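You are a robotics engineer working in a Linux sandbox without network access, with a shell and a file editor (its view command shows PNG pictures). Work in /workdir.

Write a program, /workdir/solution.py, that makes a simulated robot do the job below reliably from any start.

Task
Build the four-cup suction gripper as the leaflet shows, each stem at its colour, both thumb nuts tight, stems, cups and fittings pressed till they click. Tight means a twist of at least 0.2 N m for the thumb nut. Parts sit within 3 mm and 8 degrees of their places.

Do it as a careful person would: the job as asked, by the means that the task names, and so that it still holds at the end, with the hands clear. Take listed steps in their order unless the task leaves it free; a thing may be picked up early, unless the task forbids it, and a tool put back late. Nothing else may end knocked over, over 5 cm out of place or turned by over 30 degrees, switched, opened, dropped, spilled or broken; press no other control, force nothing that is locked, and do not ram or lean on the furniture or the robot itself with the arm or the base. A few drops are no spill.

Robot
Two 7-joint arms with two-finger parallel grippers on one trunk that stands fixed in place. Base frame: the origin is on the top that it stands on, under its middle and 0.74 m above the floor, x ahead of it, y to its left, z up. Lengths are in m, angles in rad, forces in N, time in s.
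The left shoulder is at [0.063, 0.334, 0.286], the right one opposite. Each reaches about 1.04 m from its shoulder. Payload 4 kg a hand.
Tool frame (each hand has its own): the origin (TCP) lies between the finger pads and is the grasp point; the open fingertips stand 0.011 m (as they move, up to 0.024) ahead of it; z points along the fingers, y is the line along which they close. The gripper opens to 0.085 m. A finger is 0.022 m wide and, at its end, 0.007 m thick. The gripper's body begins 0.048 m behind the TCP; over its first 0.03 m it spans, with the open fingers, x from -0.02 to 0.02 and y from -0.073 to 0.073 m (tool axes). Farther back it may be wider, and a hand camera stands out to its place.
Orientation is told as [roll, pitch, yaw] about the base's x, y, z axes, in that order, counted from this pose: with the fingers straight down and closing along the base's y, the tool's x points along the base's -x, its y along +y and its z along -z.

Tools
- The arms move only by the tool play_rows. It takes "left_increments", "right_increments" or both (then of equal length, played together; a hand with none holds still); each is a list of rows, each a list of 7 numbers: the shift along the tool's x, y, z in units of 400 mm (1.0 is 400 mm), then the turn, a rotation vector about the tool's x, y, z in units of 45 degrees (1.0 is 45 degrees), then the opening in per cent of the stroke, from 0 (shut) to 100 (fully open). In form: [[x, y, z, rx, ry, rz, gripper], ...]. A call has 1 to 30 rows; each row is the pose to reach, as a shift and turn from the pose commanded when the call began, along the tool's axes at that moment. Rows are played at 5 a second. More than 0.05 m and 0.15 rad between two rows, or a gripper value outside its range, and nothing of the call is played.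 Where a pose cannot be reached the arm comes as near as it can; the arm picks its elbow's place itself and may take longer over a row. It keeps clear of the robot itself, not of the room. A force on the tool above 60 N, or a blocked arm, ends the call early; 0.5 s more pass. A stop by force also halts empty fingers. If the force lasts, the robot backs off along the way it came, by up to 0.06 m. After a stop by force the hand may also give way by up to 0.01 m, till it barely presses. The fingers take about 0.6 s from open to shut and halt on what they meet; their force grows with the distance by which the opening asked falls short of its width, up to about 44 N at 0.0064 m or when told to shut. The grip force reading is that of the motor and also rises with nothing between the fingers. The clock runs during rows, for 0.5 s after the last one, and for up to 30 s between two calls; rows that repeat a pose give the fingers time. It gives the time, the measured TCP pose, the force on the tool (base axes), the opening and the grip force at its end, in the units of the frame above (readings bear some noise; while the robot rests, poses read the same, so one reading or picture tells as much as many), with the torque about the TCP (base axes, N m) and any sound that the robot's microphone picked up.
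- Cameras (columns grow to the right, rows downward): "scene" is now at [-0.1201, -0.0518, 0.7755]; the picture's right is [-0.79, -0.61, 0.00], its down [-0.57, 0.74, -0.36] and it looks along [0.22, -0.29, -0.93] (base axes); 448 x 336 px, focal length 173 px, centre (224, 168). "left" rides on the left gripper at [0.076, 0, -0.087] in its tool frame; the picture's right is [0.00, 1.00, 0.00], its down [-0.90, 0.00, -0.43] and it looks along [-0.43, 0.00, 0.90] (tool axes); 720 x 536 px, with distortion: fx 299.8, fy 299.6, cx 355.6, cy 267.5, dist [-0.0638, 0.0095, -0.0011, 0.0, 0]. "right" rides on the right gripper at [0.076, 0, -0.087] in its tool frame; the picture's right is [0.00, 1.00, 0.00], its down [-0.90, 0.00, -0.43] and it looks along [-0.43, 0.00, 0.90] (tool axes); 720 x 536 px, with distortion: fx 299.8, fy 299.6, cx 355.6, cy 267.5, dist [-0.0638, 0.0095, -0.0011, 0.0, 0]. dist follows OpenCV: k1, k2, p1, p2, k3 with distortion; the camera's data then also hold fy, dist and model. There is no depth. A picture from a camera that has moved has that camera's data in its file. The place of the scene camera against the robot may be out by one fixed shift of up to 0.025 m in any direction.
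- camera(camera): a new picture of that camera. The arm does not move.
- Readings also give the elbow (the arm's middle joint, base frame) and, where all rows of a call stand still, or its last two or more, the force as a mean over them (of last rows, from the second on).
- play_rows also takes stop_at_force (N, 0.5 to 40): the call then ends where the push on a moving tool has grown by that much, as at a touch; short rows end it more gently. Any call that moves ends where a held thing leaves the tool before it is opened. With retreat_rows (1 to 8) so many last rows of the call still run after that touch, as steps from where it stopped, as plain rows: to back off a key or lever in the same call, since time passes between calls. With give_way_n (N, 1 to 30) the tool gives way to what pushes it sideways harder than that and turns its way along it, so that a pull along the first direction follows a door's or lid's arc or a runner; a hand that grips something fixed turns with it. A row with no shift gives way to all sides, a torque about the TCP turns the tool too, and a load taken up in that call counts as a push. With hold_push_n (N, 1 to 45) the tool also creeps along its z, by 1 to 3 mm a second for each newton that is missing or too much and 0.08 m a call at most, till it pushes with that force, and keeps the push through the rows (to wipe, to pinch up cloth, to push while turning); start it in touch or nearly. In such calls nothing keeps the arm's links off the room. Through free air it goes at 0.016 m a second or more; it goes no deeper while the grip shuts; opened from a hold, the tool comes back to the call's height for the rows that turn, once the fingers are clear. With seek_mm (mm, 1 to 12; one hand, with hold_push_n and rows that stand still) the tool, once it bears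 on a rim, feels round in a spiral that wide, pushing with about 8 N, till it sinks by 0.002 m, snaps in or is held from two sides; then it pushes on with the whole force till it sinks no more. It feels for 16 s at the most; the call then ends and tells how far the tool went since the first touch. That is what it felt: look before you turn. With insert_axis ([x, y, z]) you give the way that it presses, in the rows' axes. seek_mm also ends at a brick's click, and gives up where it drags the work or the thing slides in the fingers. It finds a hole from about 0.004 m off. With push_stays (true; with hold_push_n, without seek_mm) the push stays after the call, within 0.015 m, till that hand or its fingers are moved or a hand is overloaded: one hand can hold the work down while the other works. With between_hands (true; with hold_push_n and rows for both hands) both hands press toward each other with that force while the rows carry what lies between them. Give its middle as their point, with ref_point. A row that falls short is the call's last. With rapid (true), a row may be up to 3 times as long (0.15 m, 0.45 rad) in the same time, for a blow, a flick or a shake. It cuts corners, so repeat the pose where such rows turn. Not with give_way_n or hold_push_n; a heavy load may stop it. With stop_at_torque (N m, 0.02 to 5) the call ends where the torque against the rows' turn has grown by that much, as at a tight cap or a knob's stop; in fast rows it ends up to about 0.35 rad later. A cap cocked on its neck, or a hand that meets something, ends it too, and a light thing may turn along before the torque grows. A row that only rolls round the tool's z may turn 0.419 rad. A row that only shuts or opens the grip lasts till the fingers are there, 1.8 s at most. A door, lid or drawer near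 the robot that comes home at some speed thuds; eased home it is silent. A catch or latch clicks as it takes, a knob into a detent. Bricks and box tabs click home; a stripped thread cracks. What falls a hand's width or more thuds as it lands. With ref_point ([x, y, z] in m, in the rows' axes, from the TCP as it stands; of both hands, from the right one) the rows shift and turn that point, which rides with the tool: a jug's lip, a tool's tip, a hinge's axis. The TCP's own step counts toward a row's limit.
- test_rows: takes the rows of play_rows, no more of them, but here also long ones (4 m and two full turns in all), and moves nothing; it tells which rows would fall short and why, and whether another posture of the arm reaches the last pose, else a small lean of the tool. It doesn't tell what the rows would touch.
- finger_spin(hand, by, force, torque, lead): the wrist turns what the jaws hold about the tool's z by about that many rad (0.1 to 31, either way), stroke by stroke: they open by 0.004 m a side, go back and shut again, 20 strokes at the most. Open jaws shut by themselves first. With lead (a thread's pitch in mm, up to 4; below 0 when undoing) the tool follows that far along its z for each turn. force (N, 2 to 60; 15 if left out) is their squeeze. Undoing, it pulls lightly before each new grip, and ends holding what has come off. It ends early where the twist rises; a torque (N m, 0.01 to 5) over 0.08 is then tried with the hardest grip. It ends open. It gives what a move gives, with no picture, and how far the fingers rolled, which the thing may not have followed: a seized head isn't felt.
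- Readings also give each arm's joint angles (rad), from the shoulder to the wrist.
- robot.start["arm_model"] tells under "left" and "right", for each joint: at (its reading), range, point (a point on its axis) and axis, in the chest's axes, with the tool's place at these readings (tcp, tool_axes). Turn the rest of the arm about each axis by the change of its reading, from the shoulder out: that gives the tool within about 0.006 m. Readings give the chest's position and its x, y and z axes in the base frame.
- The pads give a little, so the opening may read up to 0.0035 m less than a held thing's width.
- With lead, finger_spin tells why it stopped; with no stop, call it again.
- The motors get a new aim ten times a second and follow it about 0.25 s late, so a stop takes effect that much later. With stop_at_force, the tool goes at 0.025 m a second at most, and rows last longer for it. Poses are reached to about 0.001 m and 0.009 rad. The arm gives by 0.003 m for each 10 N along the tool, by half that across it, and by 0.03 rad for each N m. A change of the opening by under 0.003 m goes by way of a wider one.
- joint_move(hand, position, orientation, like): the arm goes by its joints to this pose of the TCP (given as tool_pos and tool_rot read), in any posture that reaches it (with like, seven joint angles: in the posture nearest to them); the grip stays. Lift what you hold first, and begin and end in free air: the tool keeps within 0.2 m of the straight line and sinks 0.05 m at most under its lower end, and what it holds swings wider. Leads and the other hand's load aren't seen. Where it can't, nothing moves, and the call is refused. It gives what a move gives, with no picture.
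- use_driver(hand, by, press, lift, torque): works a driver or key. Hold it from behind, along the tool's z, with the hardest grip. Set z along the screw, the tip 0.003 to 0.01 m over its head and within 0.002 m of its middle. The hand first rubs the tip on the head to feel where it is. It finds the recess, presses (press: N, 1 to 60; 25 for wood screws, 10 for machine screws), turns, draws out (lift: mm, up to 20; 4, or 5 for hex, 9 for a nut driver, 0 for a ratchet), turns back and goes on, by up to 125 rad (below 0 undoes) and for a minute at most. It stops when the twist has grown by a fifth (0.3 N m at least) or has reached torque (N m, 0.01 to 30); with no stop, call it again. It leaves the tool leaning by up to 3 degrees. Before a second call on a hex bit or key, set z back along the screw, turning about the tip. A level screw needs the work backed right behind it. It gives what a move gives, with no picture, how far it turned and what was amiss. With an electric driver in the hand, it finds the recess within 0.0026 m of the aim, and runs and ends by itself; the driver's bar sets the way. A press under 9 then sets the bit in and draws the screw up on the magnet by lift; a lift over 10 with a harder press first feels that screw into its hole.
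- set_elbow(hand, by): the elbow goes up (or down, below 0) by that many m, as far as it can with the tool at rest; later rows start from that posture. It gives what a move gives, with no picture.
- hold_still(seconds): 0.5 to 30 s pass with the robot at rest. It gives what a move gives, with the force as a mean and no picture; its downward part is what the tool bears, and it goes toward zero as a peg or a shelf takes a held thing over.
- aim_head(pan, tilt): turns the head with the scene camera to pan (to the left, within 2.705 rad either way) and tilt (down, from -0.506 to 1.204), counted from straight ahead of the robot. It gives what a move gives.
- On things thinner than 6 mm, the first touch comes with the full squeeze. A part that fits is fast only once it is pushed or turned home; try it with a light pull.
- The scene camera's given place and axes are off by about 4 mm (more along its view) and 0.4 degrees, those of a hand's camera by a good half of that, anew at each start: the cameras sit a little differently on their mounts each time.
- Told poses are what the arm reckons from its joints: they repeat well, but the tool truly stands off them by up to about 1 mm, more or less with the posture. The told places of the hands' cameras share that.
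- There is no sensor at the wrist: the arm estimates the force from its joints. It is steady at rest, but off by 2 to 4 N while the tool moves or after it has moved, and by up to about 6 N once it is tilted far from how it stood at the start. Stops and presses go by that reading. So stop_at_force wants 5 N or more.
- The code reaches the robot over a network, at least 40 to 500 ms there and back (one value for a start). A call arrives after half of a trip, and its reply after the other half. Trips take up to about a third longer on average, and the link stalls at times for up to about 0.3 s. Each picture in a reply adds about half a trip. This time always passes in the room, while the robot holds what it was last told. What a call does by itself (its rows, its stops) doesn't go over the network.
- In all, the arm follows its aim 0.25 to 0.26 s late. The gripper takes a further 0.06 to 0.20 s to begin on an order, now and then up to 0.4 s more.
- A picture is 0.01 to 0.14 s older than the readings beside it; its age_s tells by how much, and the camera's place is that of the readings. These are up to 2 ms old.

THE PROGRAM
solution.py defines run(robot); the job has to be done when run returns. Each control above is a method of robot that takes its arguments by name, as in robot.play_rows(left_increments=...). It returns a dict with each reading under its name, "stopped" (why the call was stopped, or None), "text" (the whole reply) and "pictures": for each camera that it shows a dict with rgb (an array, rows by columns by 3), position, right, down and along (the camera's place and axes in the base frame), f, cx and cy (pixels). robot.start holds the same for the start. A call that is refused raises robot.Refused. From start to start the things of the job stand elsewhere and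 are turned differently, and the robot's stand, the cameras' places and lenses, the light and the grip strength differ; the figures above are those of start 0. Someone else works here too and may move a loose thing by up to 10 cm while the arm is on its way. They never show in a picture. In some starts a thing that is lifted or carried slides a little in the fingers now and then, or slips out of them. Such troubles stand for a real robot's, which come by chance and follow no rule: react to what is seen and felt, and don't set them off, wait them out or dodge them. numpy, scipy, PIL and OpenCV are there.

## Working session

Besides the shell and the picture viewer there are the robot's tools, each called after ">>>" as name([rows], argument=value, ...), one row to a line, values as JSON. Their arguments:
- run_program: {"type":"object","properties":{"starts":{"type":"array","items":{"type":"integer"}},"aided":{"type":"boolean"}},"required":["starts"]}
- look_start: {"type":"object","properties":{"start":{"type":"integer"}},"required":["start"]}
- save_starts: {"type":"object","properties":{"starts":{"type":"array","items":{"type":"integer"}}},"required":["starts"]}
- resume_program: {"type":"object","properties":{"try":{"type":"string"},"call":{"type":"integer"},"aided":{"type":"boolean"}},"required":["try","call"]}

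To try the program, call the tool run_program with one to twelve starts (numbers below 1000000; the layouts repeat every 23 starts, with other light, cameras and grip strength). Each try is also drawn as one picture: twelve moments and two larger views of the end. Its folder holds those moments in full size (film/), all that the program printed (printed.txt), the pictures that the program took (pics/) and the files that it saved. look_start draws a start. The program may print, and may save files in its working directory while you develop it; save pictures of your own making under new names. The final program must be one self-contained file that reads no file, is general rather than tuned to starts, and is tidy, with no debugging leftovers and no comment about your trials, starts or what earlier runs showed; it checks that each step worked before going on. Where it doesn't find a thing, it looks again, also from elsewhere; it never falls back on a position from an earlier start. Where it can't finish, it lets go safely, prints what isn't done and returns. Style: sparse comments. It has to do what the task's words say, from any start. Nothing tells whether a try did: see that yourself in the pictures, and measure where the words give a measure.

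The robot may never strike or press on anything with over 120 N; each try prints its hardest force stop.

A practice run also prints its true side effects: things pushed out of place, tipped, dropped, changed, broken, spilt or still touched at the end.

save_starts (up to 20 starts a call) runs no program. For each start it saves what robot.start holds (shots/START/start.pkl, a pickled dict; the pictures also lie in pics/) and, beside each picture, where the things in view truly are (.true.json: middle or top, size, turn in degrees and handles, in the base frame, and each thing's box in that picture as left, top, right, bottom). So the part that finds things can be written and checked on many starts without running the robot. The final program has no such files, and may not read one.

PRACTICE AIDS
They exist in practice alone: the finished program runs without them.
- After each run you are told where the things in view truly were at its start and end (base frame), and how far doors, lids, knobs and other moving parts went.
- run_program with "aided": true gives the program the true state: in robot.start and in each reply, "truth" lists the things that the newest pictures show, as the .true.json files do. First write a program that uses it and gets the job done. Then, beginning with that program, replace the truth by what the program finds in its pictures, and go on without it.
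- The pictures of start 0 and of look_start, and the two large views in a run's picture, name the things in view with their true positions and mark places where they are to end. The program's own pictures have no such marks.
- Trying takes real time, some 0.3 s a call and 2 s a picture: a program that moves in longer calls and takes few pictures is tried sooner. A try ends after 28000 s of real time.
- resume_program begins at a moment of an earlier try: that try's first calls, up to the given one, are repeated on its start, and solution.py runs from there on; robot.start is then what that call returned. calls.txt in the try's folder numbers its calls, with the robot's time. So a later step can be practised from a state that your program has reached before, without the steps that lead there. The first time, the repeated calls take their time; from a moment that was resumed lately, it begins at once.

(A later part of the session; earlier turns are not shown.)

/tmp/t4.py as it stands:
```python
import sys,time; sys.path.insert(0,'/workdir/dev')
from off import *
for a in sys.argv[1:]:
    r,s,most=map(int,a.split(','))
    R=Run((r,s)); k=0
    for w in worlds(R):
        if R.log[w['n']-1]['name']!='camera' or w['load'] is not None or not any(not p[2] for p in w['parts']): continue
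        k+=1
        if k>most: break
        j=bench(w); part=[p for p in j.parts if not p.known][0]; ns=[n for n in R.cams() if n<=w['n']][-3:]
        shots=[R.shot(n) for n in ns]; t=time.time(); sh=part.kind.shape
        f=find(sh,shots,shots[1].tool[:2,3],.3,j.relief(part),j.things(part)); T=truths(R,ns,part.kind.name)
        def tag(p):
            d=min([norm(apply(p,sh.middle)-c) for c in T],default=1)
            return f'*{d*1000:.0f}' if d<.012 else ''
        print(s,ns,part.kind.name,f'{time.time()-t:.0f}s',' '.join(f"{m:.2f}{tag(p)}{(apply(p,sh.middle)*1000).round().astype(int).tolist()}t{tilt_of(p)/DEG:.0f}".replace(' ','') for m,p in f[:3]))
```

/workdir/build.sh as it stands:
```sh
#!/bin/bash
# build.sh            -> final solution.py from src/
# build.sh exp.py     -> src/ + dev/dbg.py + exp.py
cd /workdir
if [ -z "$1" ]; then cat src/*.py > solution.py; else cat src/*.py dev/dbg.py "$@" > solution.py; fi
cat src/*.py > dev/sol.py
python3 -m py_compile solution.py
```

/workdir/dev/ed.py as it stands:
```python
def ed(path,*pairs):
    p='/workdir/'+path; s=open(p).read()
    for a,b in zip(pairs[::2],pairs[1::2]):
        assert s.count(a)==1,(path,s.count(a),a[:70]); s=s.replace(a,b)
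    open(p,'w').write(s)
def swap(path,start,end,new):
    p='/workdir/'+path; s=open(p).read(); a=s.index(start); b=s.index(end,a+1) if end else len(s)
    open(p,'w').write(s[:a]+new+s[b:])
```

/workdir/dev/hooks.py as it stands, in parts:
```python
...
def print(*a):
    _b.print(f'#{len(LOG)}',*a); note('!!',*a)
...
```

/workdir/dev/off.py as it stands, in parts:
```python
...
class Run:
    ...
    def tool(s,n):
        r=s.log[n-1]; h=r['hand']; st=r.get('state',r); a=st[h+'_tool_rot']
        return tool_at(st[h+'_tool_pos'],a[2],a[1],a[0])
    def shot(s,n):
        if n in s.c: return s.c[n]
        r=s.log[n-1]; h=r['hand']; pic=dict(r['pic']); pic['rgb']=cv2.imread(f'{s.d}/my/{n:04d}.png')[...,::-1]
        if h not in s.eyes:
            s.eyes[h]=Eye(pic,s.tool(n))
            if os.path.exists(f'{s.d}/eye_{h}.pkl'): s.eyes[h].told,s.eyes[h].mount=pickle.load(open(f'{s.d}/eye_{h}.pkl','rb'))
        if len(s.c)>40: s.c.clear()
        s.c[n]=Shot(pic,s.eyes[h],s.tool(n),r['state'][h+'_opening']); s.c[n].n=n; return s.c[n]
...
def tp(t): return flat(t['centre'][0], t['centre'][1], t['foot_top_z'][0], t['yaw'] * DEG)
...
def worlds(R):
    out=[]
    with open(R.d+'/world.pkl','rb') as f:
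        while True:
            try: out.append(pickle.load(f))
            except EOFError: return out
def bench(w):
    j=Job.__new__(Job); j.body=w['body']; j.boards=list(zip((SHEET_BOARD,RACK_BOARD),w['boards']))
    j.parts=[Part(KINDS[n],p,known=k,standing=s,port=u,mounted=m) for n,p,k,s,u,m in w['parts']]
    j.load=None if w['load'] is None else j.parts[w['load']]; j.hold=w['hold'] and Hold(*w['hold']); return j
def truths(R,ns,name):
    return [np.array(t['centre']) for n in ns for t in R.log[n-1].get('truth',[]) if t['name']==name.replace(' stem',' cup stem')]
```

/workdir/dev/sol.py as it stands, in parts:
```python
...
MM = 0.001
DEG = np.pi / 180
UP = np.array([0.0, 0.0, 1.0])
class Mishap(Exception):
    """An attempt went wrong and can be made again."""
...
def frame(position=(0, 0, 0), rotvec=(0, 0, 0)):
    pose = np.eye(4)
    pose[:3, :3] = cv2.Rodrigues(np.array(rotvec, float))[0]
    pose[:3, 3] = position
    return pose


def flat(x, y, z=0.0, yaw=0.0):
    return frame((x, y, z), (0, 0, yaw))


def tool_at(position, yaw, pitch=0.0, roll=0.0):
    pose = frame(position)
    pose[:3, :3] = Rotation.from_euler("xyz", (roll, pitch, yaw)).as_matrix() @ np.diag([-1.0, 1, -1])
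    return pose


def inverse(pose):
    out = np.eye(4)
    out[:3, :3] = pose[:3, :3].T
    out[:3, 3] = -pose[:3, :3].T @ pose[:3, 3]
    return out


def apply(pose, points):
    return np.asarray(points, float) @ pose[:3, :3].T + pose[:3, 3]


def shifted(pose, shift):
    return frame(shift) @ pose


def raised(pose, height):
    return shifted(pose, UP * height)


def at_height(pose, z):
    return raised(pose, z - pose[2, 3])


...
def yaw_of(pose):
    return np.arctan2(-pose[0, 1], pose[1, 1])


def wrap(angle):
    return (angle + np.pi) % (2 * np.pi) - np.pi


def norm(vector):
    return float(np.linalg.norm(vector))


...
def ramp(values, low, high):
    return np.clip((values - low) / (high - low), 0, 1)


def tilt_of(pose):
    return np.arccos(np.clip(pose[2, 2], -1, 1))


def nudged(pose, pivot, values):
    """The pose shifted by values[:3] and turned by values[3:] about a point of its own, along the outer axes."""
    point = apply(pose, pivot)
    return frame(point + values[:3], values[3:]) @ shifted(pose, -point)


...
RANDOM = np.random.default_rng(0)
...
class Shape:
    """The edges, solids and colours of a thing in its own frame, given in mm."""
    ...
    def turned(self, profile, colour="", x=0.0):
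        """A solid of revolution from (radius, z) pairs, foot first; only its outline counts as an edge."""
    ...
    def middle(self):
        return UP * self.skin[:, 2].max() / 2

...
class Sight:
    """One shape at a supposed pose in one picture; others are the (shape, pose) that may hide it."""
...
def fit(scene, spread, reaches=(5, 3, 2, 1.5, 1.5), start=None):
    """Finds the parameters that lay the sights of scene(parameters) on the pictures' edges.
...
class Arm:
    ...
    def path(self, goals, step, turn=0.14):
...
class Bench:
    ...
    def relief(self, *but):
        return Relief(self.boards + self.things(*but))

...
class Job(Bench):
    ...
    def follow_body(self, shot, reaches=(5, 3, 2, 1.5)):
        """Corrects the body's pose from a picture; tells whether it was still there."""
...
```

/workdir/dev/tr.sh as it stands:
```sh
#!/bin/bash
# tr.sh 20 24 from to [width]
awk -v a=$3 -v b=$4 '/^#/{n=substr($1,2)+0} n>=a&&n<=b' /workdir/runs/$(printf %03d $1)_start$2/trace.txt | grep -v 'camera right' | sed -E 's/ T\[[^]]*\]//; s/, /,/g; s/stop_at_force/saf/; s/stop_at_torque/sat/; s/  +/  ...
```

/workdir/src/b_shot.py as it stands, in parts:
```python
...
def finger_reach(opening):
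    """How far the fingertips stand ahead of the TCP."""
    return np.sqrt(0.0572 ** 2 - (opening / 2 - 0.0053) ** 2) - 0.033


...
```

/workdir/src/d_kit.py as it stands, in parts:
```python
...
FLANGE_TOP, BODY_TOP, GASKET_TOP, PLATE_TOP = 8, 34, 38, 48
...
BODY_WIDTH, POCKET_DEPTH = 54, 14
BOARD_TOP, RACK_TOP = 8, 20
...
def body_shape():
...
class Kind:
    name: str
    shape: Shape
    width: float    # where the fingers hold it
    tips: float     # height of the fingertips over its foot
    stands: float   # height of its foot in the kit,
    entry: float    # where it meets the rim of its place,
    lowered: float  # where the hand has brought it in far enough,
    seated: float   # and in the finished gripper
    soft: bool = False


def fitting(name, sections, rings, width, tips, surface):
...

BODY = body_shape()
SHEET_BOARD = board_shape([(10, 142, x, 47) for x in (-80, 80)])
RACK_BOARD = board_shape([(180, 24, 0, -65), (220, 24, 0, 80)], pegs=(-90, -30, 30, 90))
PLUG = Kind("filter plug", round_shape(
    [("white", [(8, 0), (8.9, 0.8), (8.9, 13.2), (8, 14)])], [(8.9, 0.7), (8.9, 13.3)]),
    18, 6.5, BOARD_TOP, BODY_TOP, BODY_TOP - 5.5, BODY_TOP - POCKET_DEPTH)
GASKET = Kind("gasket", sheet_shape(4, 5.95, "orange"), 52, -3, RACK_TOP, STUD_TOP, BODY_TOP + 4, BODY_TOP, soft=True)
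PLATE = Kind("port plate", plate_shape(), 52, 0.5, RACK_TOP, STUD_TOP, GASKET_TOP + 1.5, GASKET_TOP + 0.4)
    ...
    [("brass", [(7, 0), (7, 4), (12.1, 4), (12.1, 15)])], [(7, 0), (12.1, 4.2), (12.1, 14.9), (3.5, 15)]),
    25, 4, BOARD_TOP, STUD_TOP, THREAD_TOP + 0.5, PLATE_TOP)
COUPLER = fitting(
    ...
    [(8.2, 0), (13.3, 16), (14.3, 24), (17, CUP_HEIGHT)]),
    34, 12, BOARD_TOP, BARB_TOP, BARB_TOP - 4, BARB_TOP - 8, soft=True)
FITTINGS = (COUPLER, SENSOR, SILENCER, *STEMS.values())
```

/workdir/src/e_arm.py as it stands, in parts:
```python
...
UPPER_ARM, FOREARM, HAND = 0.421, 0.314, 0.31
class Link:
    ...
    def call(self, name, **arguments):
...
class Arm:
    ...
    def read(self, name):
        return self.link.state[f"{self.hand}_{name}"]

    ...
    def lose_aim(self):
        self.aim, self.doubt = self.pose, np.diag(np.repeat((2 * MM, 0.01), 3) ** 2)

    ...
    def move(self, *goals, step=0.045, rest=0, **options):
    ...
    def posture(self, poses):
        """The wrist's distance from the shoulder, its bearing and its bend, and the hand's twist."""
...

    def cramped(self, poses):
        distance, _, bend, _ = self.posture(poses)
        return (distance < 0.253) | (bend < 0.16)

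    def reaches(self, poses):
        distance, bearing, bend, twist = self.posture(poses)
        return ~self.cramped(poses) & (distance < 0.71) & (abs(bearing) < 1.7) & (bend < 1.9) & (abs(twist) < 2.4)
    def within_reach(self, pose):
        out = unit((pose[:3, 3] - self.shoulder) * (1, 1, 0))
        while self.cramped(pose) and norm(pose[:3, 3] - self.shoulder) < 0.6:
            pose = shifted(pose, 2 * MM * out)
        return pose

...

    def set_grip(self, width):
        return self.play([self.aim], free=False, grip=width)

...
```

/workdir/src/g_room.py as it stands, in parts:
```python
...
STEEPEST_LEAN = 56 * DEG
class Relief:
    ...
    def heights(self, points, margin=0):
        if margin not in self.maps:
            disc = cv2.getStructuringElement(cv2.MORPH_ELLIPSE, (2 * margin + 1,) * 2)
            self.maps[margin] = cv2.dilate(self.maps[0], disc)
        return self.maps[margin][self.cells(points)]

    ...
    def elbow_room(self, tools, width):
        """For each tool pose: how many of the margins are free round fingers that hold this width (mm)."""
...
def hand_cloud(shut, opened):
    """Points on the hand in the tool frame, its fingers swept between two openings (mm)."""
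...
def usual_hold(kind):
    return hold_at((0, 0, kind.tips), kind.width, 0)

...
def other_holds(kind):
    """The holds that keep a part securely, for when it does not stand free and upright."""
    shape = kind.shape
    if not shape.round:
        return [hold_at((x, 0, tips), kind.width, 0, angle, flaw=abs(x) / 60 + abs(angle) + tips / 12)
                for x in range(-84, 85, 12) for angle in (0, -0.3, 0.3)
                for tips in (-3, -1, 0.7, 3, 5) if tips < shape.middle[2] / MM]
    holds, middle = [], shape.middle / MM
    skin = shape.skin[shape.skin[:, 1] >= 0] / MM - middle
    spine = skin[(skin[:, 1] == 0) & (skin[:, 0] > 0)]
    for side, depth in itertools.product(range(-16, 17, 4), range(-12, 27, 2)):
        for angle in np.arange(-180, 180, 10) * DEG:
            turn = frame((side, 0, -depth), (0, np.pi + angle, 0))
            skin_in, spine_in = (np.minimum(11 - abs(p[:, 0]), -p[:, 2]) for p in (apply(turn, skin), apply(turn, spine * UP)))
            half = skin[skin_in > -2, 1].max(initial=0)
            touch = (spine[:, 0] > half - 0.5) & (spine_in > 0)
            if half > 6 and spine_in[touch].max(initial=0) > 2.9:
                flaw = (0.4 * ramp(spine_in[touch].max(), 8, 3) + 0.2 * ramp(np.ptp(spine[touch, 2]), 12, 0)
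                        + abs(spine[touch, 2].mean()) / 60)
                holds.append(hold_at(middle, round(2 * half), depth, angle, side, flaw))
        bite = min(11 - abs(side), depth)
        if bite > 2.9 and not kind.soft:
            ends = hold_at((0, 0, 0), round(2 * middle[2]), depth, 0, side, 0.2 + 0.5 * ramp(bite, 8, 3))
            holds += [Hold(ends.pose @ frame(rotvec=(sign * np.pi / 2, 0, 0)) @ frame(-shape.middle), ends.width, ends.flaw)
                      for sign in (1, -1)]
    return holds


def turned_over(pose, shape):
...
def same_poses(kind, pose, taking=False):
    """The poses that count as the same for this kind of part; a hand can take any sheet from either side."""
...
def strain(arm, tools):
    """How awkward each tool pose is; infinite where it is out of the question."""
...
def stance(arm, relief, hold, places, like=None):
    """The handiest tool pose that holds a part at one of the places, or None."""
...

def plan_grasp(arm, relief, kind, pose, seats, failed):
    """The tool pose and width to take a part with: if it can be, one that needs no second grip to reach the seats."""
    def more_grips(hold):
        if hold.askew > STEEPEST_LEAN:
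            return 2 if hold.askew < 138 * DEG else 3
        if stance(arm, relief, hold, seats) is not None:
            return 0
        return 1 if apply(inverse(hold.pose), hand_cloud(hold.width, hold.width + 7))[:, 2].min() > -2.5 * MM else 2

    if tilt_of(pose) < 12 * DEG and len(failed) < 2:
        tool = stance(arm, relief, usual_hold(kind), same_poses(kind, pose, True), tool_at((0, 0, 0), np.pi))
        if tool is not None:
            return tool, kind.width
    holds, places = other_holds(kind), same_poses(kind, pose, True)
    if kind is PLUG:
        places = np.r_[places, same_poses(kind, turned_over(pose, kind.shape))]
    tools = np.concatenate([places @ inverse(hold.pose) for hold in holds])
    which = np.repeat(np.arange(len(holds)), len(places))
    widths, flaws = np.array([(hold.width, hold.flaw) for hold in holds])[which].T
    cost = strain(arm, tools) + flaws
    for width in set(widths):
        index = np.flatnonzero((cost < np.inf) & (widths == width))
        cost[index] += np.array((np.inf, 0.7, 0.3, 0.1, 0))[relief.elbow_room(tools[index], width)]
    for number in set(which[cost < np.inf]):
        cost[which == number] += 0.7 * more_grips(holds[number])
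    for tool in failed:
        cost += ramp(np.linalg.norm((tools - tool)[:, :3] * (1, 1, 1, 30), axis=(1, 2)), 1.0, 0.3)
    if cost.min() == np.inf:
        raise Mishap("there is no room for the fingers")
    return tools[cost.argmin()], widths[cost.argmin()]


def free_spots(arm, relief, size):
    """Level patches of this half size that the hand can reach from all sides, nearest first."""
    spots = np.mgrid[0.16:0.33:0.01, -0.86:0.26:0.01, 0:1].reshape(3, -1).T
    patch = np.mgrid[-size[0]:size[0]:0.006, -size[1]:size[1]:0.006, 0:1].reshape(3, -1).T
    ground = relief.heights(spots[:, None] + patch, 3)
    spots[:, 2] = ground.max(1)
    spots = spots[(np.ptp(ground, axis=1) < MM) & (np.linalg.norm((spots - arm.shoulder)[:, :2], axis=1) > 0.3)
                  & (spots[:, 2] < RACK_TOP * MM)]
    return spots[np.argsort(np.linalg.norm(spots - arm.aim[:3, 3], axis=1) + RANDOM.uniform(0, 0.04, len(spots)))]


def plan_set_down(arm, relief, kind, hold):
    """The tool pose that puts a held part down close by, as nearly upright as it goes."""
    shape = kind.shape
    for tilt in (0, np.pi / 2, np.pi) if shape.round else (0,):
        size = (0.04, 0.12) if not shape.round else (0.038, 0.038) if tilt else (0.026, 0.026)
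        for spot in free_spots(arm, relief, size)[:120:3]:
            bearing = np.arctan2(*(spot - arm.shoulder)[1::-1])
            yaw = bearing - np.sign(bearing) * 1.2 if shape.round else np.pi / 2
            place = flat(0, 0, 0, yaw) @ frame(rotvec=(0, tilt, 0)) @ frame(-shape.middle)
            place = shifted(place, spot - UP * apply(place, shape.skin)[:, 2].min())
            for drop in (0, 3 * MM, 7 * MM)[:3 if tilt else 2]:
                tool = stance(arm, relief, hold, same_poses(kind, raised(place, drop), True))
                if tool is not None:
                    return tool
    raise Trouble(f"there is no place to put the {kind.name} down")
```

```bash
cd /workdir && dev/tr.sh 20 27 40 75 170; echo ...;  dev/tr.sh 20 27 100 112 260; cat /tmp/t3.py; cat dev/mock.py
```

```text
 confirm [247.1,-514.6,8.0] tilt 0 ax [0.0,0.0,1.0] yaw 26.5 | fit 0.01 [-0.2,-0.4,0.0] ; merit 0.00
 !! filter plug: it is not where it was; trying again
#41 143.8 r p[247.3,-514.1,104.5] r[0.0,-0.001,-2.941] F[-0.1,-1.9,-1.0] o0.032 g0.0 
#42 145.0 r p[247.2,-514.6,130.3] r[0.0,-0.001,-2.941] F[1.0,-2.6,0.4] o0.032 g0.0 
#43 148.2 r p[247.0,-515.0,160.7] r[0.005,0.0,-2.497] F[-0.4,-0.8,1.0] o0.0851 g0.1 
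#45 152.1 r p[246.9,-514.9,160.4] r[0.002,-0.003,2.688] F[-0.3,-2.4,-0.5] o0.0851 g0.1 
#47 156.0 r p[247.2,-514.5,160.3] r[0.0,-0.002,1.59] F[-0.9,-1.8,-2.1] o0.0851 g0.1 
 spot 
 find filter plug 2s [(0.78,[243,-544,23],177),(0.44,[-61,-510,18],146),(0.41,[14,-369,29],61),(0.41,[-26,-425,38],146),(0.39,[-13,-420,46],147)]
 spot True [242.8,-544.1,8.0] tilt 0 ax [0.0,0.0,1.0] yaw -0.0 standing True | 
 grasp [242.8,-544.1,38.6] tilt 180 ax [0.0,-0.0,-1.0] yaw 165.0 18
#49 162.1 r p[242.5,-544.3,74.0] r[-0.002,0.002,2.876] F[-2.6,-2.6,1.4] o0.0243 g0.0 
 confirm [242.9,-544.1,8.0] tilt 0 ax [0.0,0.0,1.0] yaw -0.0 | fit 0.80 [0.1,-0.0,-0.0] ; merit 0.69
#51 163.6 r p[243.5,-543.8,61.4] r[-0.002,0.002,2.876] F[-0.5,-2.1,-1.1] o0.0243 g0.0 
#52 165.3 r {saf: 7} p[243.4,-544.1,38.5] r[-0.002,0.002,2.876] F[-1.5,-2.9,0.5] o0.0243 g0.0 
#53 166.5 r p[243.3,-544.1,38.7] r[-0.002,0.002,2.876] F[-0.6,-2.1,1.1] o0.0179 g42.6 
#54 167.9 r p[243.1,-543.7,58.3] r[-0.002,0.002,2.876] F[-0.4,-0.8,-2.2] o0.0179 g42.2 
#55 172.1 r p[313.2,-213.6,84.4] r[0.002,0.0,2.101] F[1.0,-1.4,0.8] o0.0179 g42.8 
 measure_hold [0.0,-0.0,30.6] tilt 180 ax [0.0,0.0,-1.0] yaw 165.0
 measure_hold [-0.9,-0.5,30.6] tilt 180 ax [0.0,0.0,-1.0] yaw 165.0 | fit 0.80 [-0.6,-0.5,0.0,0.8,-25.2,0.0]
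 follow_body True [313.8,-309.3,0.0] tilt 0 ax [0.0,0.0,1.0] yaw 90.2 | fit 0.70 [0.5,-0.1,-0.0,1.3]
#57 174.2 r p[313.0,-214.8,67.4] r[0.002,0.0,2.101] F[-1.3,-0.2,-0.1] o0.0179 g42.3 
#58 176.2 r {saf: 6} p[313.6,-214.6,59.2] r[0.002,0.0,2.101] F[-1.3,-0.3,-0.3] o0.0179 g42.9 
#59 177.8 r p[313.7,-214.5,59.4] r[0.002,0.0,2.101] F[-0.4,-0.9,-1.3] o0.0243 g0.0 
#60 179.0 r p[313.1,-214.6,78.6] r[0.002,0.0,2.103] F[0.5,-2.9,-0.2] o0.0243 g0.1 
#61 182.2 r p[313.7,-213.4,119.0] r[0.0,0.002,-3.14] F[-0.1,-0.3,1.5] o0.0851 g0.0 
 pocket_filled 96 True | 
 install ======== filter plug 32
 grasp [290.0,-544.6,38.6] tilt 180 ax [0.0,-0.0,-1.0] yaw 166.2 18
#63 186.1 r p[289.0,-544.6,74.1] r[-0.002,0.0,2.901] F[-0.7,-0.6,-1.5] o0.0323 g0.0 
 confirm [289.8,-544.5,8.0] tilt 0 ax [0.0,0.0,1.0] yaw -88.8 | fit 0.90 [-0.2,0.1,-0.0] ; merit 0.76
#65 187.5 r p[289.9,-544.8,61.9] r[-0.002,0.0,2.901] F[-1.1,0.5,-0.7] o0.0323 g0.1 
#66 189.3 r {saf: 7} p[290.0,-544.0,38.8] r[-0.002,0.0,2.901] F[1.5,-1.7,0.9] o0.0323 g0.0 
#67 190.4 r p[290.0,-544.1,39.0] r[-0.002,0.0,2.901] F[0.8,-1.4,0.2] o0.0179 g43.2 
#68 191.8 r p[290.3,-544.6,59.1] r[-0.002,0.0,2.901] F[1.1,-0.1,-1.3] o0.0179 g10.3 
#69 195.6 r p[313.6,-276.9,84.3] r[0.0,-0.003,2.098] F[1.1,-1.6,1.0] o0.0176 g42.7 
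 measure_hold [0.0,0.0,30.6] tilt 180 ax [0.0,-0.0,-1.0] yaw -105.0
 measure_hold [-0.8,-0.3,30.6] tilt 180 ax [0.0,-0.0,-1.0] yaw -105.0 | fit 0.77 [-0.6,-0.3,0.0,-0.3,-16.7,-0.0]
 follow_body True [313.9,-309.2,0.0] tilt 0 ax [0.0,0.0,1.0] yaw 90.3 | fit 0.64 [0.1,-0.1,-0.0,2.0]
#71 197.9 r p[313.9,-278.2,67.2] r[0.0,-0.003,2.098] F[0.1,-0.5,-0.1] o0.0176 g42.6 
#72 199.8 r {saf: 6} p[314.1,-278.0,59.3] r[0.0,-0.003,2.098] F[-1.4,1.0,-0.2] o0.0176 g42.9 
#73 201.2 r p[314.1,-278.0,59.4] r[0.0,-0.003,2.098] F[-1.6,-0.1,-0.3] o0.0243 g0.1 
#74 202.4 r p[313.6,-277.9,78.7] r[-0.002,-0.003,2.098] F[-2.0,-3.4,-0.9] o0.0243 g0.1 
#75 205.6 r p[313.6,-276.9,119.0] r[0.003,0.005,3.14] F[-1.5,-1.4,0.4] o0.0851 g0.1 
...
#100 248.4 r {saf: 6} p[313.8,-406.1,59.3] r[0.004,0.002,2.103] F[0.4,-1.9,0.7] o0.0179 g43.1 
#101 250.0 r p[314.0,-406.0,59.4] r[0.004,0.002,2.103] F[0.3,-2.1,1.7] o0.0243 g0.1 
#102 251.2 r p[314.1,-405.8,78.6] r[0.002,0.003,2.103] F[-1.8,-2.1,-0.9] o0.0243 g0.1 
#103 254.4 r p[314.1,-405.4,118.9] r[0.002,0.003,-3.142] F[-1.8,-2.5,-1.7] o0.0851 g0.1 
 pocket_filled -96 True | 
 install ======== gasket 0
 grasp [196.1,-619.6,37.3] tilt 180 ax [0.0,-0.0,-1.0] yaw 90.1 52
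#105 259.4 r p[195.7,-619.4,72.5] r[0.002,-0.002,1.572] F[1.5,-2.0,-0.2] o0.0664 g0.0 
 confirm [195.7,-619.8,20.0] tilt 0 ax [0.0,0.0,1.0] yaw 90.0 | fit 1.00 [-0.4,-0.2,-0.9] ; merit 0.87
#107 260.9 r p[195.8,-619.5,60.4] r[0.002,-0.002,1.572] F[0.0,-2.6,-0.2] o0.0664 g0.0 
#108 262.6 r {saf: 7} p[195.6,-619.2,37.1] r[0.002,-0.002,1.574] F[0.3,-3.0,-0.2] o0.0664 g0.1 
#109 263.8 r p[195.5,-619.4,37.2] r[0.002,-0.002,1.573] F[1.3,-1.5,-0.1] o0.052 g25.4 
#110 265.1 r p[196.0,-619.7,57.6] r[0.002,0.0,1.573] F[1.0,-0.6,-1.7] o0.052 g25.2 
#111 269.5 r p[264.1,-307.9,118.3] r[0.0,0.004,1.58] F[0.3,-2.1,-1.0] o0.052 g25.0 
 measure_hold [0.0,0.0,17.3] tilt 180 ax [0.0,-0.0,-1.0] yaw -0.0
 measure_hold [-0.1,-0.5,17.4] tilt 180 ax [-0.0,-0.01,-1.0] yaw 0.1 | fit 0.77 [-0.1,-0.5,0.0,-7.8,0.1,1.5]
 follow_body True [314.5,-309.4,0.0] tilt 0 ax [0.0,0.0,1.0] yaw 90.3 | fit 0.76 [-0.1,-1.6,-0.0,-7.1]
import sys,time; sys.path.insert(0,'/workdir/dev')
from mock import *
rng=np.random.default_rng(int(sys.argv[1]))
for kind,port in ((PLUG,96),(NUT,64),(COUPLER,-128),(SENSOR,0),(SILENCER,128),(STEMS['green'],32),(CUP,32)):
  t=time.time(); print(kind.name,len(other_holds(kind)),'holds %.1fs'%(time.time()-t))
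  for trial in range(4):
    r,j=mockjob(); j.body=flat(.315,-.31,0,np.pi/2); part=next(p for p in j.parts if p.kind is kind); part.port=port; rel=j.relief(part)
    tilt=[0,90,90,180][trial]*DEG
    while True:
        P=flat(rng.uniform(.15,.36) if trial else rng.uniform(.16,.24),rng.uniform(-.5,.1) if trial else -.3,0,rng.uniform(0,6.3))@frame(rotvec=(0,tilt,0))@frame(-kind.shape.middle); pts=apply(P,kind.shape.skin); h=rel.heights(pts)
        if np.ptp(h)<1e-3: P=raised(P,h[0]-pts[:,2].min()); break
    seats=same_poses(kind,j.place(part,kind.lowered)); out=f'  {P[:3,3].round(2)} ax{P[:3,2].round(1)}:'; t=time.time()
    for k in range(5):
        try: tool,w=plan_grasp(j.arm,rel,kind,P,seats,[])
        except Mishap as e: out+=' NOGRASP'; break
        H=inverse(tool)@P
        if kind is PLUG and H[2,2]>.1: H=turned_over(H,PLUG.shape)
        hold=Hold(H,w); out+=f' [lean {180-tilt_of(tool)/DEG:.0f} a {hold.askew/DEG:.0f} w {w:.0f}]'; j.arm.aim=tool
        s=stance(j.arm,rel,hold,seats)
        if s is not None: out+=' mount'; break
        try: d=plan_set_down(j.arm,rel,kind,hold)
        except Trouble: out+=' NOPLACE'; break
        P=d@H; pts=apply(P,kind.shape.skin); P=raised(P,rel.heights(pts).max()-pts[:,2].min()); out+=f' down{P[:2,3].round(2)} t{tilt_of(P)/DEG:.0f}'
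    print(out,'%.0fs'%(time.time()-t))
# kinematic mock: perception replaced by truth, to catch coding errors
import sys,time,copy; sys.path.insert(0,'/workdir/dev')
from off import *
import sol
NAMES={PLUG:'filter plug',NUT:'thumb nut',GASKET:'gasket',PLATE:'port plate',COUPLER:'hose coupler',SENSOR:'vacuum sensor',SILENCER:'brass silencer',CUP:'bellows cup',**{k:c+' cup stem' for c,k in STEMS.items()}}
def layout(job):
    b1=flat(0.202,-0.62,0,np.pi/2); b2=flat(0.202,0,0,np.pi/2)
    job.boards=[(SHEET_BOARD,b1),(RACK_BOARD,b2)]; job.body=job.body_home=flat(0.2,-0.31,0,1.4)
    L=[(GASKET,.196,-.62),(PLATE,.114,-.62),(PLUG,.247,-.725),(PLUG,.29,-.695),(PLUG,.29,-.545),(PLUG,.247,-.515),(NUT,.248,-.65),(NUT,.248,-.59),(COUPLER,.267,-.07),(SENSOR,.267,0),(SILENCER,.267,.07)]
    L+=[(STEMS[c],.122,y) for c,y in (('yellow',-.09),('blue',-.03),('red',.03),('green',.09))]+[(CUP,.194,y) for y in (-.09,-.03,.03,.09)]
    job.parts=[Part(k,flat(x,y,k.stands*MM,0 if k.shape.round else np.pi/2)) for k,x,y in L]
class Robot:
    class Refused(Exception): pass
    def __init__(s):
        s.start=pickle.load(open('/workdir/shots/8/start.pkl','rb')); s.st={k:v for k,v in s.start.items() if k!='pictures'}; s.n=0; s.turn=0; s.snapped=set()
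        s.P={h:tool_at(s.st[h+'_tool_pos'],*s.st[h+'_tool_rot'][::-1]) for h in('left','right')}
    def camera(s,camera): s.st['clock']+=.5; s.n+=1; return {'pictures':s.start['pictures']}
    def play_rows(s,**a):
        h='left' if 'left_increments' in a else 'right'; rows=a[h+'_increments']; P0=last=s.P[h]; s.n+=1
        assert 0<len(rows)<=30; st=s.st; st['stopped']=None; st['heard']=None; st['text']=''; j=s.job
        for r in rows:
            P=P0@frame(np.array(r[:3])*.4,np.array(r[3:6])*np.pi/4); rv=rotvec_of(inverse(last)@P); k=3 if a.get('rapid') else 1
            assert apart(P,last)<=.05*k and (norm(rv)<=.15*k or norm(rv[:2])<1e-2 and norm(rv)<=.419),(apart(P,last),rv)
            if h=='right':
                d,b,bend,tw=j.arm.posture(P)
                if d<.245 or bend<.1 or abs(tw)>2.8: print('  awkward',P[:3,3],d,bend,tw)
            st['clock']+=max(.2,apart(P,last)/.025 if 'stop_at_force' in a else 0); last=P
            if 'stop_at_torque' in a:
                s.turn+=rv[2]
                if s.turn>38: st['stopped']='the torque grew'; break
        if last[2,3]>.13: s.turn=0
        s.P[h]=last; st['clock']+=.8; g=rows[-1][6]/100*STROKE; w=0
        for p in j.parts:
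            q=apply(inverse(last)@(last@j.hold.pose if p is j.load else p.pose),p.kind.shape.skin); m=(abs(q[:,0])<.011)&(q[:,2]<finger_reach(p.kind.width*MM)-.002)&(q[:,2]>-.03)&(abs(q[:,1])<st[h+'_opening']/2+.001)
            if m.any(): w=max(w,2*abs(q[m,1]).max())
        st[h+'_opening']=max(g,w); st[h+'_grip_force']=30*(w>g or g==0); st[h+'_tool_pos']=list(last[:3,3]); st[h+'_tool_rot']=list(Rotation.from_matrix(last[:3,:3]@np.diag([-1,1,-1])).as_euler('xyz'))
        key=None
        if j.load and j.load.kind in FITTINGS and last[0,3]>.3 and (last@j.hold.pose)[2,3]<j.load.kind.seated*MM-.001: key=j.load
        if not j.load and abs(g-.021)<1e-4 and last[0,3]>.3 and .14<last[2,3]<.1425: key=round(last[1,3],2)
        if key is not None and key not in s.snapped: s.snapped.add(key); st['heard']='snap'
        return copy.deepcopy(st)
def mockjob():
    r=Robot(); j=Job(r); r.job=j; layout(j); return r,j
if __name__=='__main__':
    r=Robot(); init=Job.__init__
    def i2(s,robot): init(s,robot); robot.job=s
    Job.__init__=i2; Job.survey=lambda s:(layout(s),s.helper.move(HELPER_REST)); Job.confirm=lambda s,p,q:np.eye(4); Job.measure_hold=lambda s,q:None
    Job.follow_body=lambda s,q:True; Job.check_seated=lambda *a:None; Job.pocket_filled=lambda *a:True; Job.find_body=lambda s,p:s.move_body(flat(.315,-.31,0,np.pi/2))
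    inst=Job.install
    def i3(s,*a): t=time.time(); p=inst(s,*a); print(a[0].name,a[1],'clock %.0f calls %d cpu %.1f'%(r.st['clock'],r.n,time.time()-t)); return p
    Job.install=i3; run(r); print(r.st['clock'],r.n)
```

```bash
cd /workdir
cat > /tmp/t6.py <<'E'
import sys,time; sys.path.insert(0,'/workdir/dev')
from off import *
res={}
for d in sorted(glob.glob(f'/workdir/runs/{int(sys.argv[1]):03d}_*')):
    s=int(d.split('start')[1]); R=Run((int(sys.argv[1]),s)); last=None
    for w in worlds(R):
        if w['load'] is None or R.log[w['n']-1]['name']!='camera' or w['load']==last: continue
        last=w['load']; j=bench(w); q=R.shot(w['n']); part=j.load; sh=part.kind.shape; before=j.hold.pose
        tr=R.log[w['n']-1]['truth']; tb=[t for t in tr if t['name']=='gripper body']; T=truths(R,[w['n']],part.kind.name)
        if not tb or not T: continue
        T=min(T,key=lambda c:norm(c-q.tool[:3,3])); tb=tp(tb[0]); hole_t=apply(tb,(part.port*MM,0,0))
        b0=j.body; j.follow_body(q); hole=apply(j.body,(part.port*MM,0,0)); A=q.tool[:3,:3].T
        pads=apply(inverse(before),(0,0,finger_reach(q.opening)-.007)); row=[*(A@(hole-hole_t))[:2]*1000]
        for spread in (None,(MM,MM,.4*MM,.02,.05,.02),(MM,MM,.4*MM,.001,.001,.02),(MM,MM,MM,.001,.001,.02)):
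            H=before
            if spread: v,sr=fit(lambda v:[Sight(q,sh,q.tool@nudged(before,pads,v))],spread,(4,3,2,1.5)); H=nudged(before,pads,v)
            row+=[*(A@((q.tool@H)[:3,3]-T))[:2]*1000]
        row+=[(apply(q.tool@H,sh.middle)-T)[2]*1000,(apply(q.tool@before,sh.middle)-T)[2]*1000,sr,wrap(yaw_of(j.body)-yaw_of(tb))/DEG]
        res.setdefault(part.kind.name,[]).append([s]+row)
np.set_printoptions(precision=1)
print('start hole(xy) nominal free fixed fixedz dz dznom share dyaw')
for k,v in res.items():
    v=np.array(v); print(k); print(v if len(v)<6 else np.array([v.mean(0),v.std(0)]))
E
python3 /tmp/t6.py 20; python3 - <<'E'
import sys; sys.path.insert(0,'/workdir/dev')
from off import *
R=Run((20,24)); print(R.log[282]['truth'][:2])
E
```

```text
start hole(xy) nominal free fixed fixedz dz dznom share dyaw
filter plug
[[25.6 -0.3 -0.1  0.5 -0.1 -0.1 -0.3  0.2 -0.3  0.1 -0.3 -0.6 -0.5  0.8  0.2]
 [ 1.9  0.4  0.5  0.5  0.4  0.3  0.4  0.4  0.4  0.4  0.4  0.4  0.5  0.1  0.2]]
gasket
[[23.   0.  -0.7 -0.4  0.3 -0.5 -0.  -0.5 -0.  -0.5 -0.  -0.  -0.7  0.8  0.3]
 [24.   0.3  0.1 -0.5  0.1 -0.4  0.3 -0.4  0.3 -0.4  0.3 -0.2  0.1  0.8 -0.1]
 [26.  -0.  -0.2 -0.2 -0.1  0.2 -0.2  0.2 -0.2  0.2 -0.2 -0.1  0.2  0.7 -0.1]
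 [27.  -0.6 -0.5 -0.  -0.1 -0.1 -0.6 -0.1 -0.6 -0.1 -0.6 -0.1 -0.   0.8  0.3]
 [28.  -0.   1.  -0.1  0.2  0.2  0.2  0.2  0.2  0.2  0.2 -1.   0.2  0.7 -0. ]]
port plate
[[24.   0.2  0.1 -0.  -0.3  0.2 -0.3  0.2 -0.3  0.2 -0.3  0.1  0.4  0.8  0. ]
 [26.   0.2  0.3  0.4 -0.1  0.4 -0.3  0.5 -0.3  0.5 -0.3 -0.2 -0.2  0.8 -0. ]
 [28.  -0.   1.3  1.5  0.6  0.5  0.6  0.6  0.7  0.6  0.6 -0.2  0.6  0.8  0.1]]
thumb nut
[[24.   0.3  0.4  0.7 -0.3  0.9 -0.3  1.1 -0.3  1.1 -0.3 -0.1 -0.1  0.8  0.1]
 [24.   0.4  0.   0.8  0.2  0.7  0.2  0.9  0.2  1.   0.2  0.3  0.2  0.8 -0.7]
 [26.  -0.6 -0.5  1.5 -0.2  0.9 -0.3  1.  -0.4  1.1 -0.4  0.3 -0.   0.7  0.3]
 [28.  -1.2 -0.1  0.9 -0.3  0.5 -0.1  0.6 -0.1  0.6 -0.1 -0.5 -0.5  0.8  0.1]
 [28.   0.8 -0.1  1.  -0.7  0.7 -0.7  0.9 -0.7  0.9 -0.7 -0.   0.1  0.9  0.3]]
hose coupler
[[24.   1.8  0.7  0.2  0.7 -0.2  0.6  0.4  0.8 -0.   0.8 -1.2 -0.6  0.8  0. ]]
vacuum sensor
[[24.   1.2  1.   1.   0.3  2.   0.4  1.9  0.3  1.4  0.3  0.8  2.2  0.7  0. ]]
[{'name': 'gripper body', 'centre': [0.311, -0.318, 0.03], 'size': [0.284, 0.104, 0.061], 'yaw': 90.0, 'tilt': 0, 'foot_top_z': [0.0, 0.061]}, {'name': 'filter plug', 'centre': [0.312, -0.414, 0.027], 'size': [0.018, 0.018, 0.014], 'yaw': -140.0, 'tilt': 0, 'foot_top_z': [0.02, 0.034]}]
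```

```bash
cd /workdir && PYTHONPATH=dev python3 - <<'E'
from ed import *
# ---- arm
ed('src/e_arm.py','''    def cramped(self, poses):
        distance, _, bend, _ = self.posture(poses)
        return (distance < 0.253) | (bend < 0.16)
''','''    def cramped(self, poses):
        """The elbow is folded up, the wrist is straight, or the upper arm would have to lean back."""
        distance, _, bend, _ = self.posture(poses)
        over = poses[..., :3, 3] - HAND * poses[..., :3, 2] - self.shoulder - UPPER_ARM * UP
        return (distance < 0.253) | (bend < 0.16) | (np.linalg.norm(over, axis=-1) < FOREARM + 0.02)
''','''    def set_grip(self, width):''','''    def straighten(self):
        """Lifts the hand and brings the elbow back over the line from the shoulder to the wrist."""
        self.move(at_height(self.aim, max(self.aim[2, 3], 0.21)), step=0.03)
        _, bearing, _, twist = self.posture(self.aim)
        goal = self.within_reach(self.aim)
        try:
            self.link.call("joint_move", hand=self.hand, position=goal[:3, 3].tolist(), orientation=self.read("tool_rot"),
                           like=[float(bearing), 0.3, 0, 2.1, 0, 0.8, float(twist)])
        except self.link.robot.Refused as refusal:
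            raise Mishap("the arm cannot be straightened") from refusal
        self.lose_aim()

    def set_grip(self, width):''')
# ---- kit
ed('src/d_kit.py','''    soft: bool = False
''','''    soft: bool = False
    steady: float = 0.0  # the lean in degrees from which it surely rights itself
''','BODY_TOP - 5.5, BODY_TOP - POCKET_DEPTH)','BODY_TOP - 5.5, BODY_TOP - POCKET_DEPTH, steady=30)',
'THREAD_TOP + 0.5, PLATE_TOP)','THREAD_TOP + 0.5, PLATE_TOP, steady=18)','BARB_TOP - 8, soft=True)','BARB_TOP - 8, soft=True, steady=8)',
'BODY = body_shape()\n','BODY = body_shape()\nCOLUMN = Shape().turned([(52, 198), (52, 200)])\n',
'BODY_TOP + 4, BODY_TOP, soft','BODY_TOP + 4.5, BODY_TOP, soft')
# ---- room
ed('src/g_room.py','''    for side, depth in itertools.product(range(-16, 17, 4), range(-12, 27, 2)):''','''    for side, depth in itertools.product(range(-16, 17, 4 if middle[2] > 10 else 2), range(-12, 27, 2)):''')
swap('src/g_room.py','def plan_grasp(','def free_spots(','''def plan_grasp(arm, relief, kind, pose, seats, failed):
    """The tool pose and width to take a part with: if it can be, one that needs no second grip to reach the seats."""
    def more_grips(hold):
        if hold.askew < STEEPEST_LEAN and stance(arm, relief, hold, seats) is not None:
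            return 0
        if hold.askew > STEEPEST_LEAN + kind.steady * DEG:
            return 2.5 if hold.askew < 138 * DEG else 4
        hand = apply(inverse(hold.pose), hand_cloud(hold.width, hold.width + 7))
        leaning = same_poses(kind, frame(rotvec=(0, kind.steady * DEG, 0)))[:, 2, :3].T
        return 1 if ((hand @ leaning).min(0) - (kind.shape.hull @ leaning).min(0)).max() > -1.5 * MM else 2.5

    def tried(tools):
        return sum(ramp(np.linalg.norm((tools - tool)[..., :3, :] * (1, 1, 1, 30), axis=(-2, -1)), 1.0, 0.3) for tool in failed)

    holds, places = other_holds(kind), same_poses(kind, pose, True)
    if tilt_of(pose) < 12 * DEG:
        tool = stance(arm, relief, usual_hold(kind), places, tool_at((0, 0, 0), np.pi))
        if tool is not None and tried(tool) < 1.5:
            return tool, kind.width
    if kind is PLUG:
        places = np.r_[places, same_poses(kind, turned_over(pose, kind.shape))]
    tools = np.concatenate([places @ inverse(hold.pose) for hold in holds])
    which = np.repeat(np.arange(len(holds)), len(places))
    widths, flaws = np.array([(hold.width, hold.flaw) for hold in holds])[which].T
    cost = strain(arm, tools) + flaws + tried(tools)
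    for width in set(widths):
        index = np.flatnonzero((cost < np.inf) & (widths == width))
        cost[index] += np.array((np.inf, 0.7, 0.3, 0.1, 0))[relief.elbow_room(tools[index], width)]
    for number in set(which[cost < np.inf]):
        cost[which == number] += 0.7 * more_grips(holds[number])
    if cost.min() == np.inf:
        raise Mishap("there is no room for the fingers")
    return tools[cost.argmin()], widths[cost.argmin()]


''')
ed('src/g_room.py','''    holds, places = other_holds(kind), same_poses(kind, pose, True)
''','''    places = same_poses(kind, pose, True)
''','''    tools = np.concatenate([places @ inverse(hold.pose) for hold in holds])''','''    holds = other_holds(kind)
    tools = np.concatenate([places @ inverse(hold.pose) for hold in holds])''')
swap('src/g_room.py','def free_spots(',None,'''def free_spots(arm, relief, size):
    """Level squares of this half size that the hand can reach from all sides, nearest first."""
    spots = np.mgrid[0.16:0.31:0.01, -0.86:0.24:0.01, 0:1].reshape(3, -1).T
    patch = np.mgrid[-size:size:0.006, -size:size:0.006, 0:1].reshape(3, -1).T
    ground = relief.heights(spots[:, None] + patch, 3)
    spots[:, 2] = ground.max(1)
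    spots = spots[(np.ptp(ground, axis=1) < MM) & (np.linalg.norm((spots - arm.shoulder)[:, :2], axis=1) > 0.3)
                  & (spots[:, 2] < RACK_TOP * MM)]
    return spots[np.argsort(np.linalg.norm(spots - arm.aim[:3, 3], axis=1) + RANDOM.uniform(0, 0.04, len(spots)))]


def plan_set_down(arm, relief, kind, hold):
    """The tool pose that puts a round part down close by, as nearly upright as it goes, or None."""
    shape = kind.shape
    for tilt in sorted({0, kind.steady / 2, kind.steady, 90, 180}) if shape.round else ():
        for spot in free_spots(arm, relief, 0.026 if tilt < 90 else 0.038)[:120:4]:
            bearing = np.arctan2(*(spot - arm.shoulder)[1::-1])
            place = flat(0, 0, 0, bearing - np.sign(bearing) * 1.2) @ frame(rotvec=(0, tilt * DEG, 0)) @ frame(-shape.middle)
            place = shifted(place, spot - UP * apply(place, shape.skin)[:, 2].min())
            for drop in (0, 3) if tilt < 90 else (0, 3, 7):
                tool = stance(arm, relief, hold, same_poses(kind, raised(place, drop * MM)))
                if tool is not None:
                    return tool
    return None

''')
E
./build.sh; python3 /tmp/t3.py 1
```

```text
filter plug 6090 holds 0.7s
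  [ 0.2 -0.3  0. ] ax[0. 0. 1.]: [lean 20 a 20 w 18] mount 1s
  [ 0.24 -0.01  0.02] ax[-0.8  0.5  0. ]: [lean 10 a 80 w 18] down[0.24 0.17] t30 [lean 20 a 10 w 18] mount 6s
  [ 0.21 -0.23  0.01] ax[0.7 0.7 0. ]: [lean 20 a 70 w 18] down[ 0.29 -0.59] t15 [lean 5 a 10 w 18] mount 5s
  [ 0.23 -0.38  0.01] ax[-0.  0. -1.]: [lean 20 a 20 w 18] mount 1s
thumb nut 5694 holds 0.7s
  [ 0.22 -0.3   0.  ] ax[0. 0. 1.]: [lean 20 a 20 w 24] mount 1s
  [0.16 0.02 0.02] ax[ 0.7 -0.8  0. ]: [lean 15 a 90 w 15] down[0.18 0.19] t90 [lean 40 a 50 w 24] mount 2s
  [ 0.15 -0.11  0.02] ax[-0.2 -1.   0. ]: [lean 15 a 90 w 15] down[0.16 0.18] t90 [lean 40 a 50 w 24] mount 2s
  [ 0.33 -0.33  0.05] ax[ 0.  0. -1.]: [lean 50 a 130 w 24] down[ 0.28 -0.64] t90 [lean 40 a 50 w 24] mount 3s
hose coupler 3501 holds 0.4s
  [ 0.21 -0.3   0.  ] ax[0. 0. 1.]: [lean 20 a 20 w 16] mount 1s
  [ 0.14 -0.09  0.02] ax[ 0.9 -0.5  0. ]: NOGRASP 0s
  [ 0.19 -0.29  0.01] ax[-0.4  0.9  0. ]: [lean 40 a 50 w 16] mount 0s
  [ 0.15 -0.34  0.04] ax[-0.  0. -1.]: [lean 50 a 130 w 17] down[ 0.28 -0.79] t90 [lean 40 a 50 w 16] mount 1s
vacuum sensor 3832 holds 0.4s
  [ 0.17 -0.3   0.  ] ax[0. 0. 1.]: [lean 30 a 30 w 21] mount 1s
  [ 0.24 -0.05  0.02] ax[-0.6 -0.8  0. ]: [lean 0 a 90 w 21] down[0.21 0.18] t90 [lean 40 a 50 w 21] mount 1s
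  [ 0.34 -0.29  0.04] ax[-1.  -0.3  0. ]: [lean 0 a 90 w 21] down[0.27 0.18] t90 [lean 40 a 50 w 21] mount 1s
  [ 0.2  -0.46  0.03] ax[-0.  0. -1.]: [lean 50 a 130 w 21] down[ 0.2  -0.79] t90 [lean 40 a 50 w 21] mount 1s
brass silencer 3312 holds 0.4s
  [ 0.22 -0.3   0.  ] ax[0. 0. 1.]: [lean 20 a 20 w 15] mount 1s
  [ 0.2  -0.28  0.01] ax[-0.9  0.5  0. ]: [lean 30 a 120 w 15] down[0.15 0.18] t90 [lean 50 a 40 w 15] mount 1s
  [ 0.2  -0.35  0.01] ax[-0.4  0.9  0. ]: [lean 50 a 40 w 14] mount 0s
  [ 0.22 -0.15  0.04] ax[ 0. -0. -1.]: [lean 50 a 130 w 17] down[0.24 0.18] t90 [lean 50 a 40 w 15] mount 2s
green stem 4404 holds 0.4s
  [ 0.22 -0.3   0.  ] ax[0. 0. 1.]: [lean 20 a 20 w 16] mount 2s
  [ 0.33 -0.4   0.04] ax[-0.1 -1.   0. ]: [lean 40 a 50 w 16] mount 1s
  [ 0.19 -0.29  0.01] ax[0.1 1.  0. ]: [lean 40 a 50 w 16] mount 0s
  [ 0.33 -0.27  0.09] ax[ 0. -0. -1.]: [lean 50 a 130 w 16] down[0.23 0.18] t90 [lean 40 a 50 w 16] mount 3s
bellows cup 1867 holds 0.4s
  [ 0.21 -0.3   0.  ] ax[0. 0. 1.]: [lean 20 a 20 w 34] mount 1s
  [ 0.25 -0.27  0.02] ax[-1. -0.  0.]: [lean 20 a 110 w 34] down[0.22 0.18] t90 [lean 40 a 50 w 34] mount 1s
  [ 0.14 -0.2   0.02] ax[ 1.  -0.2  0. ]: [lean 30 a 60 w 34] down[0.27 0.17] t4 [lean 4 a 0 w 34] mount 0s
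  [ 0.16 -0.23  0.03] ax[-0.  0. -1.]: [lean 50 a 130 w 16] down[0.25 0.18] t90 [lean 40 a 50 w 34] mount 1s
```

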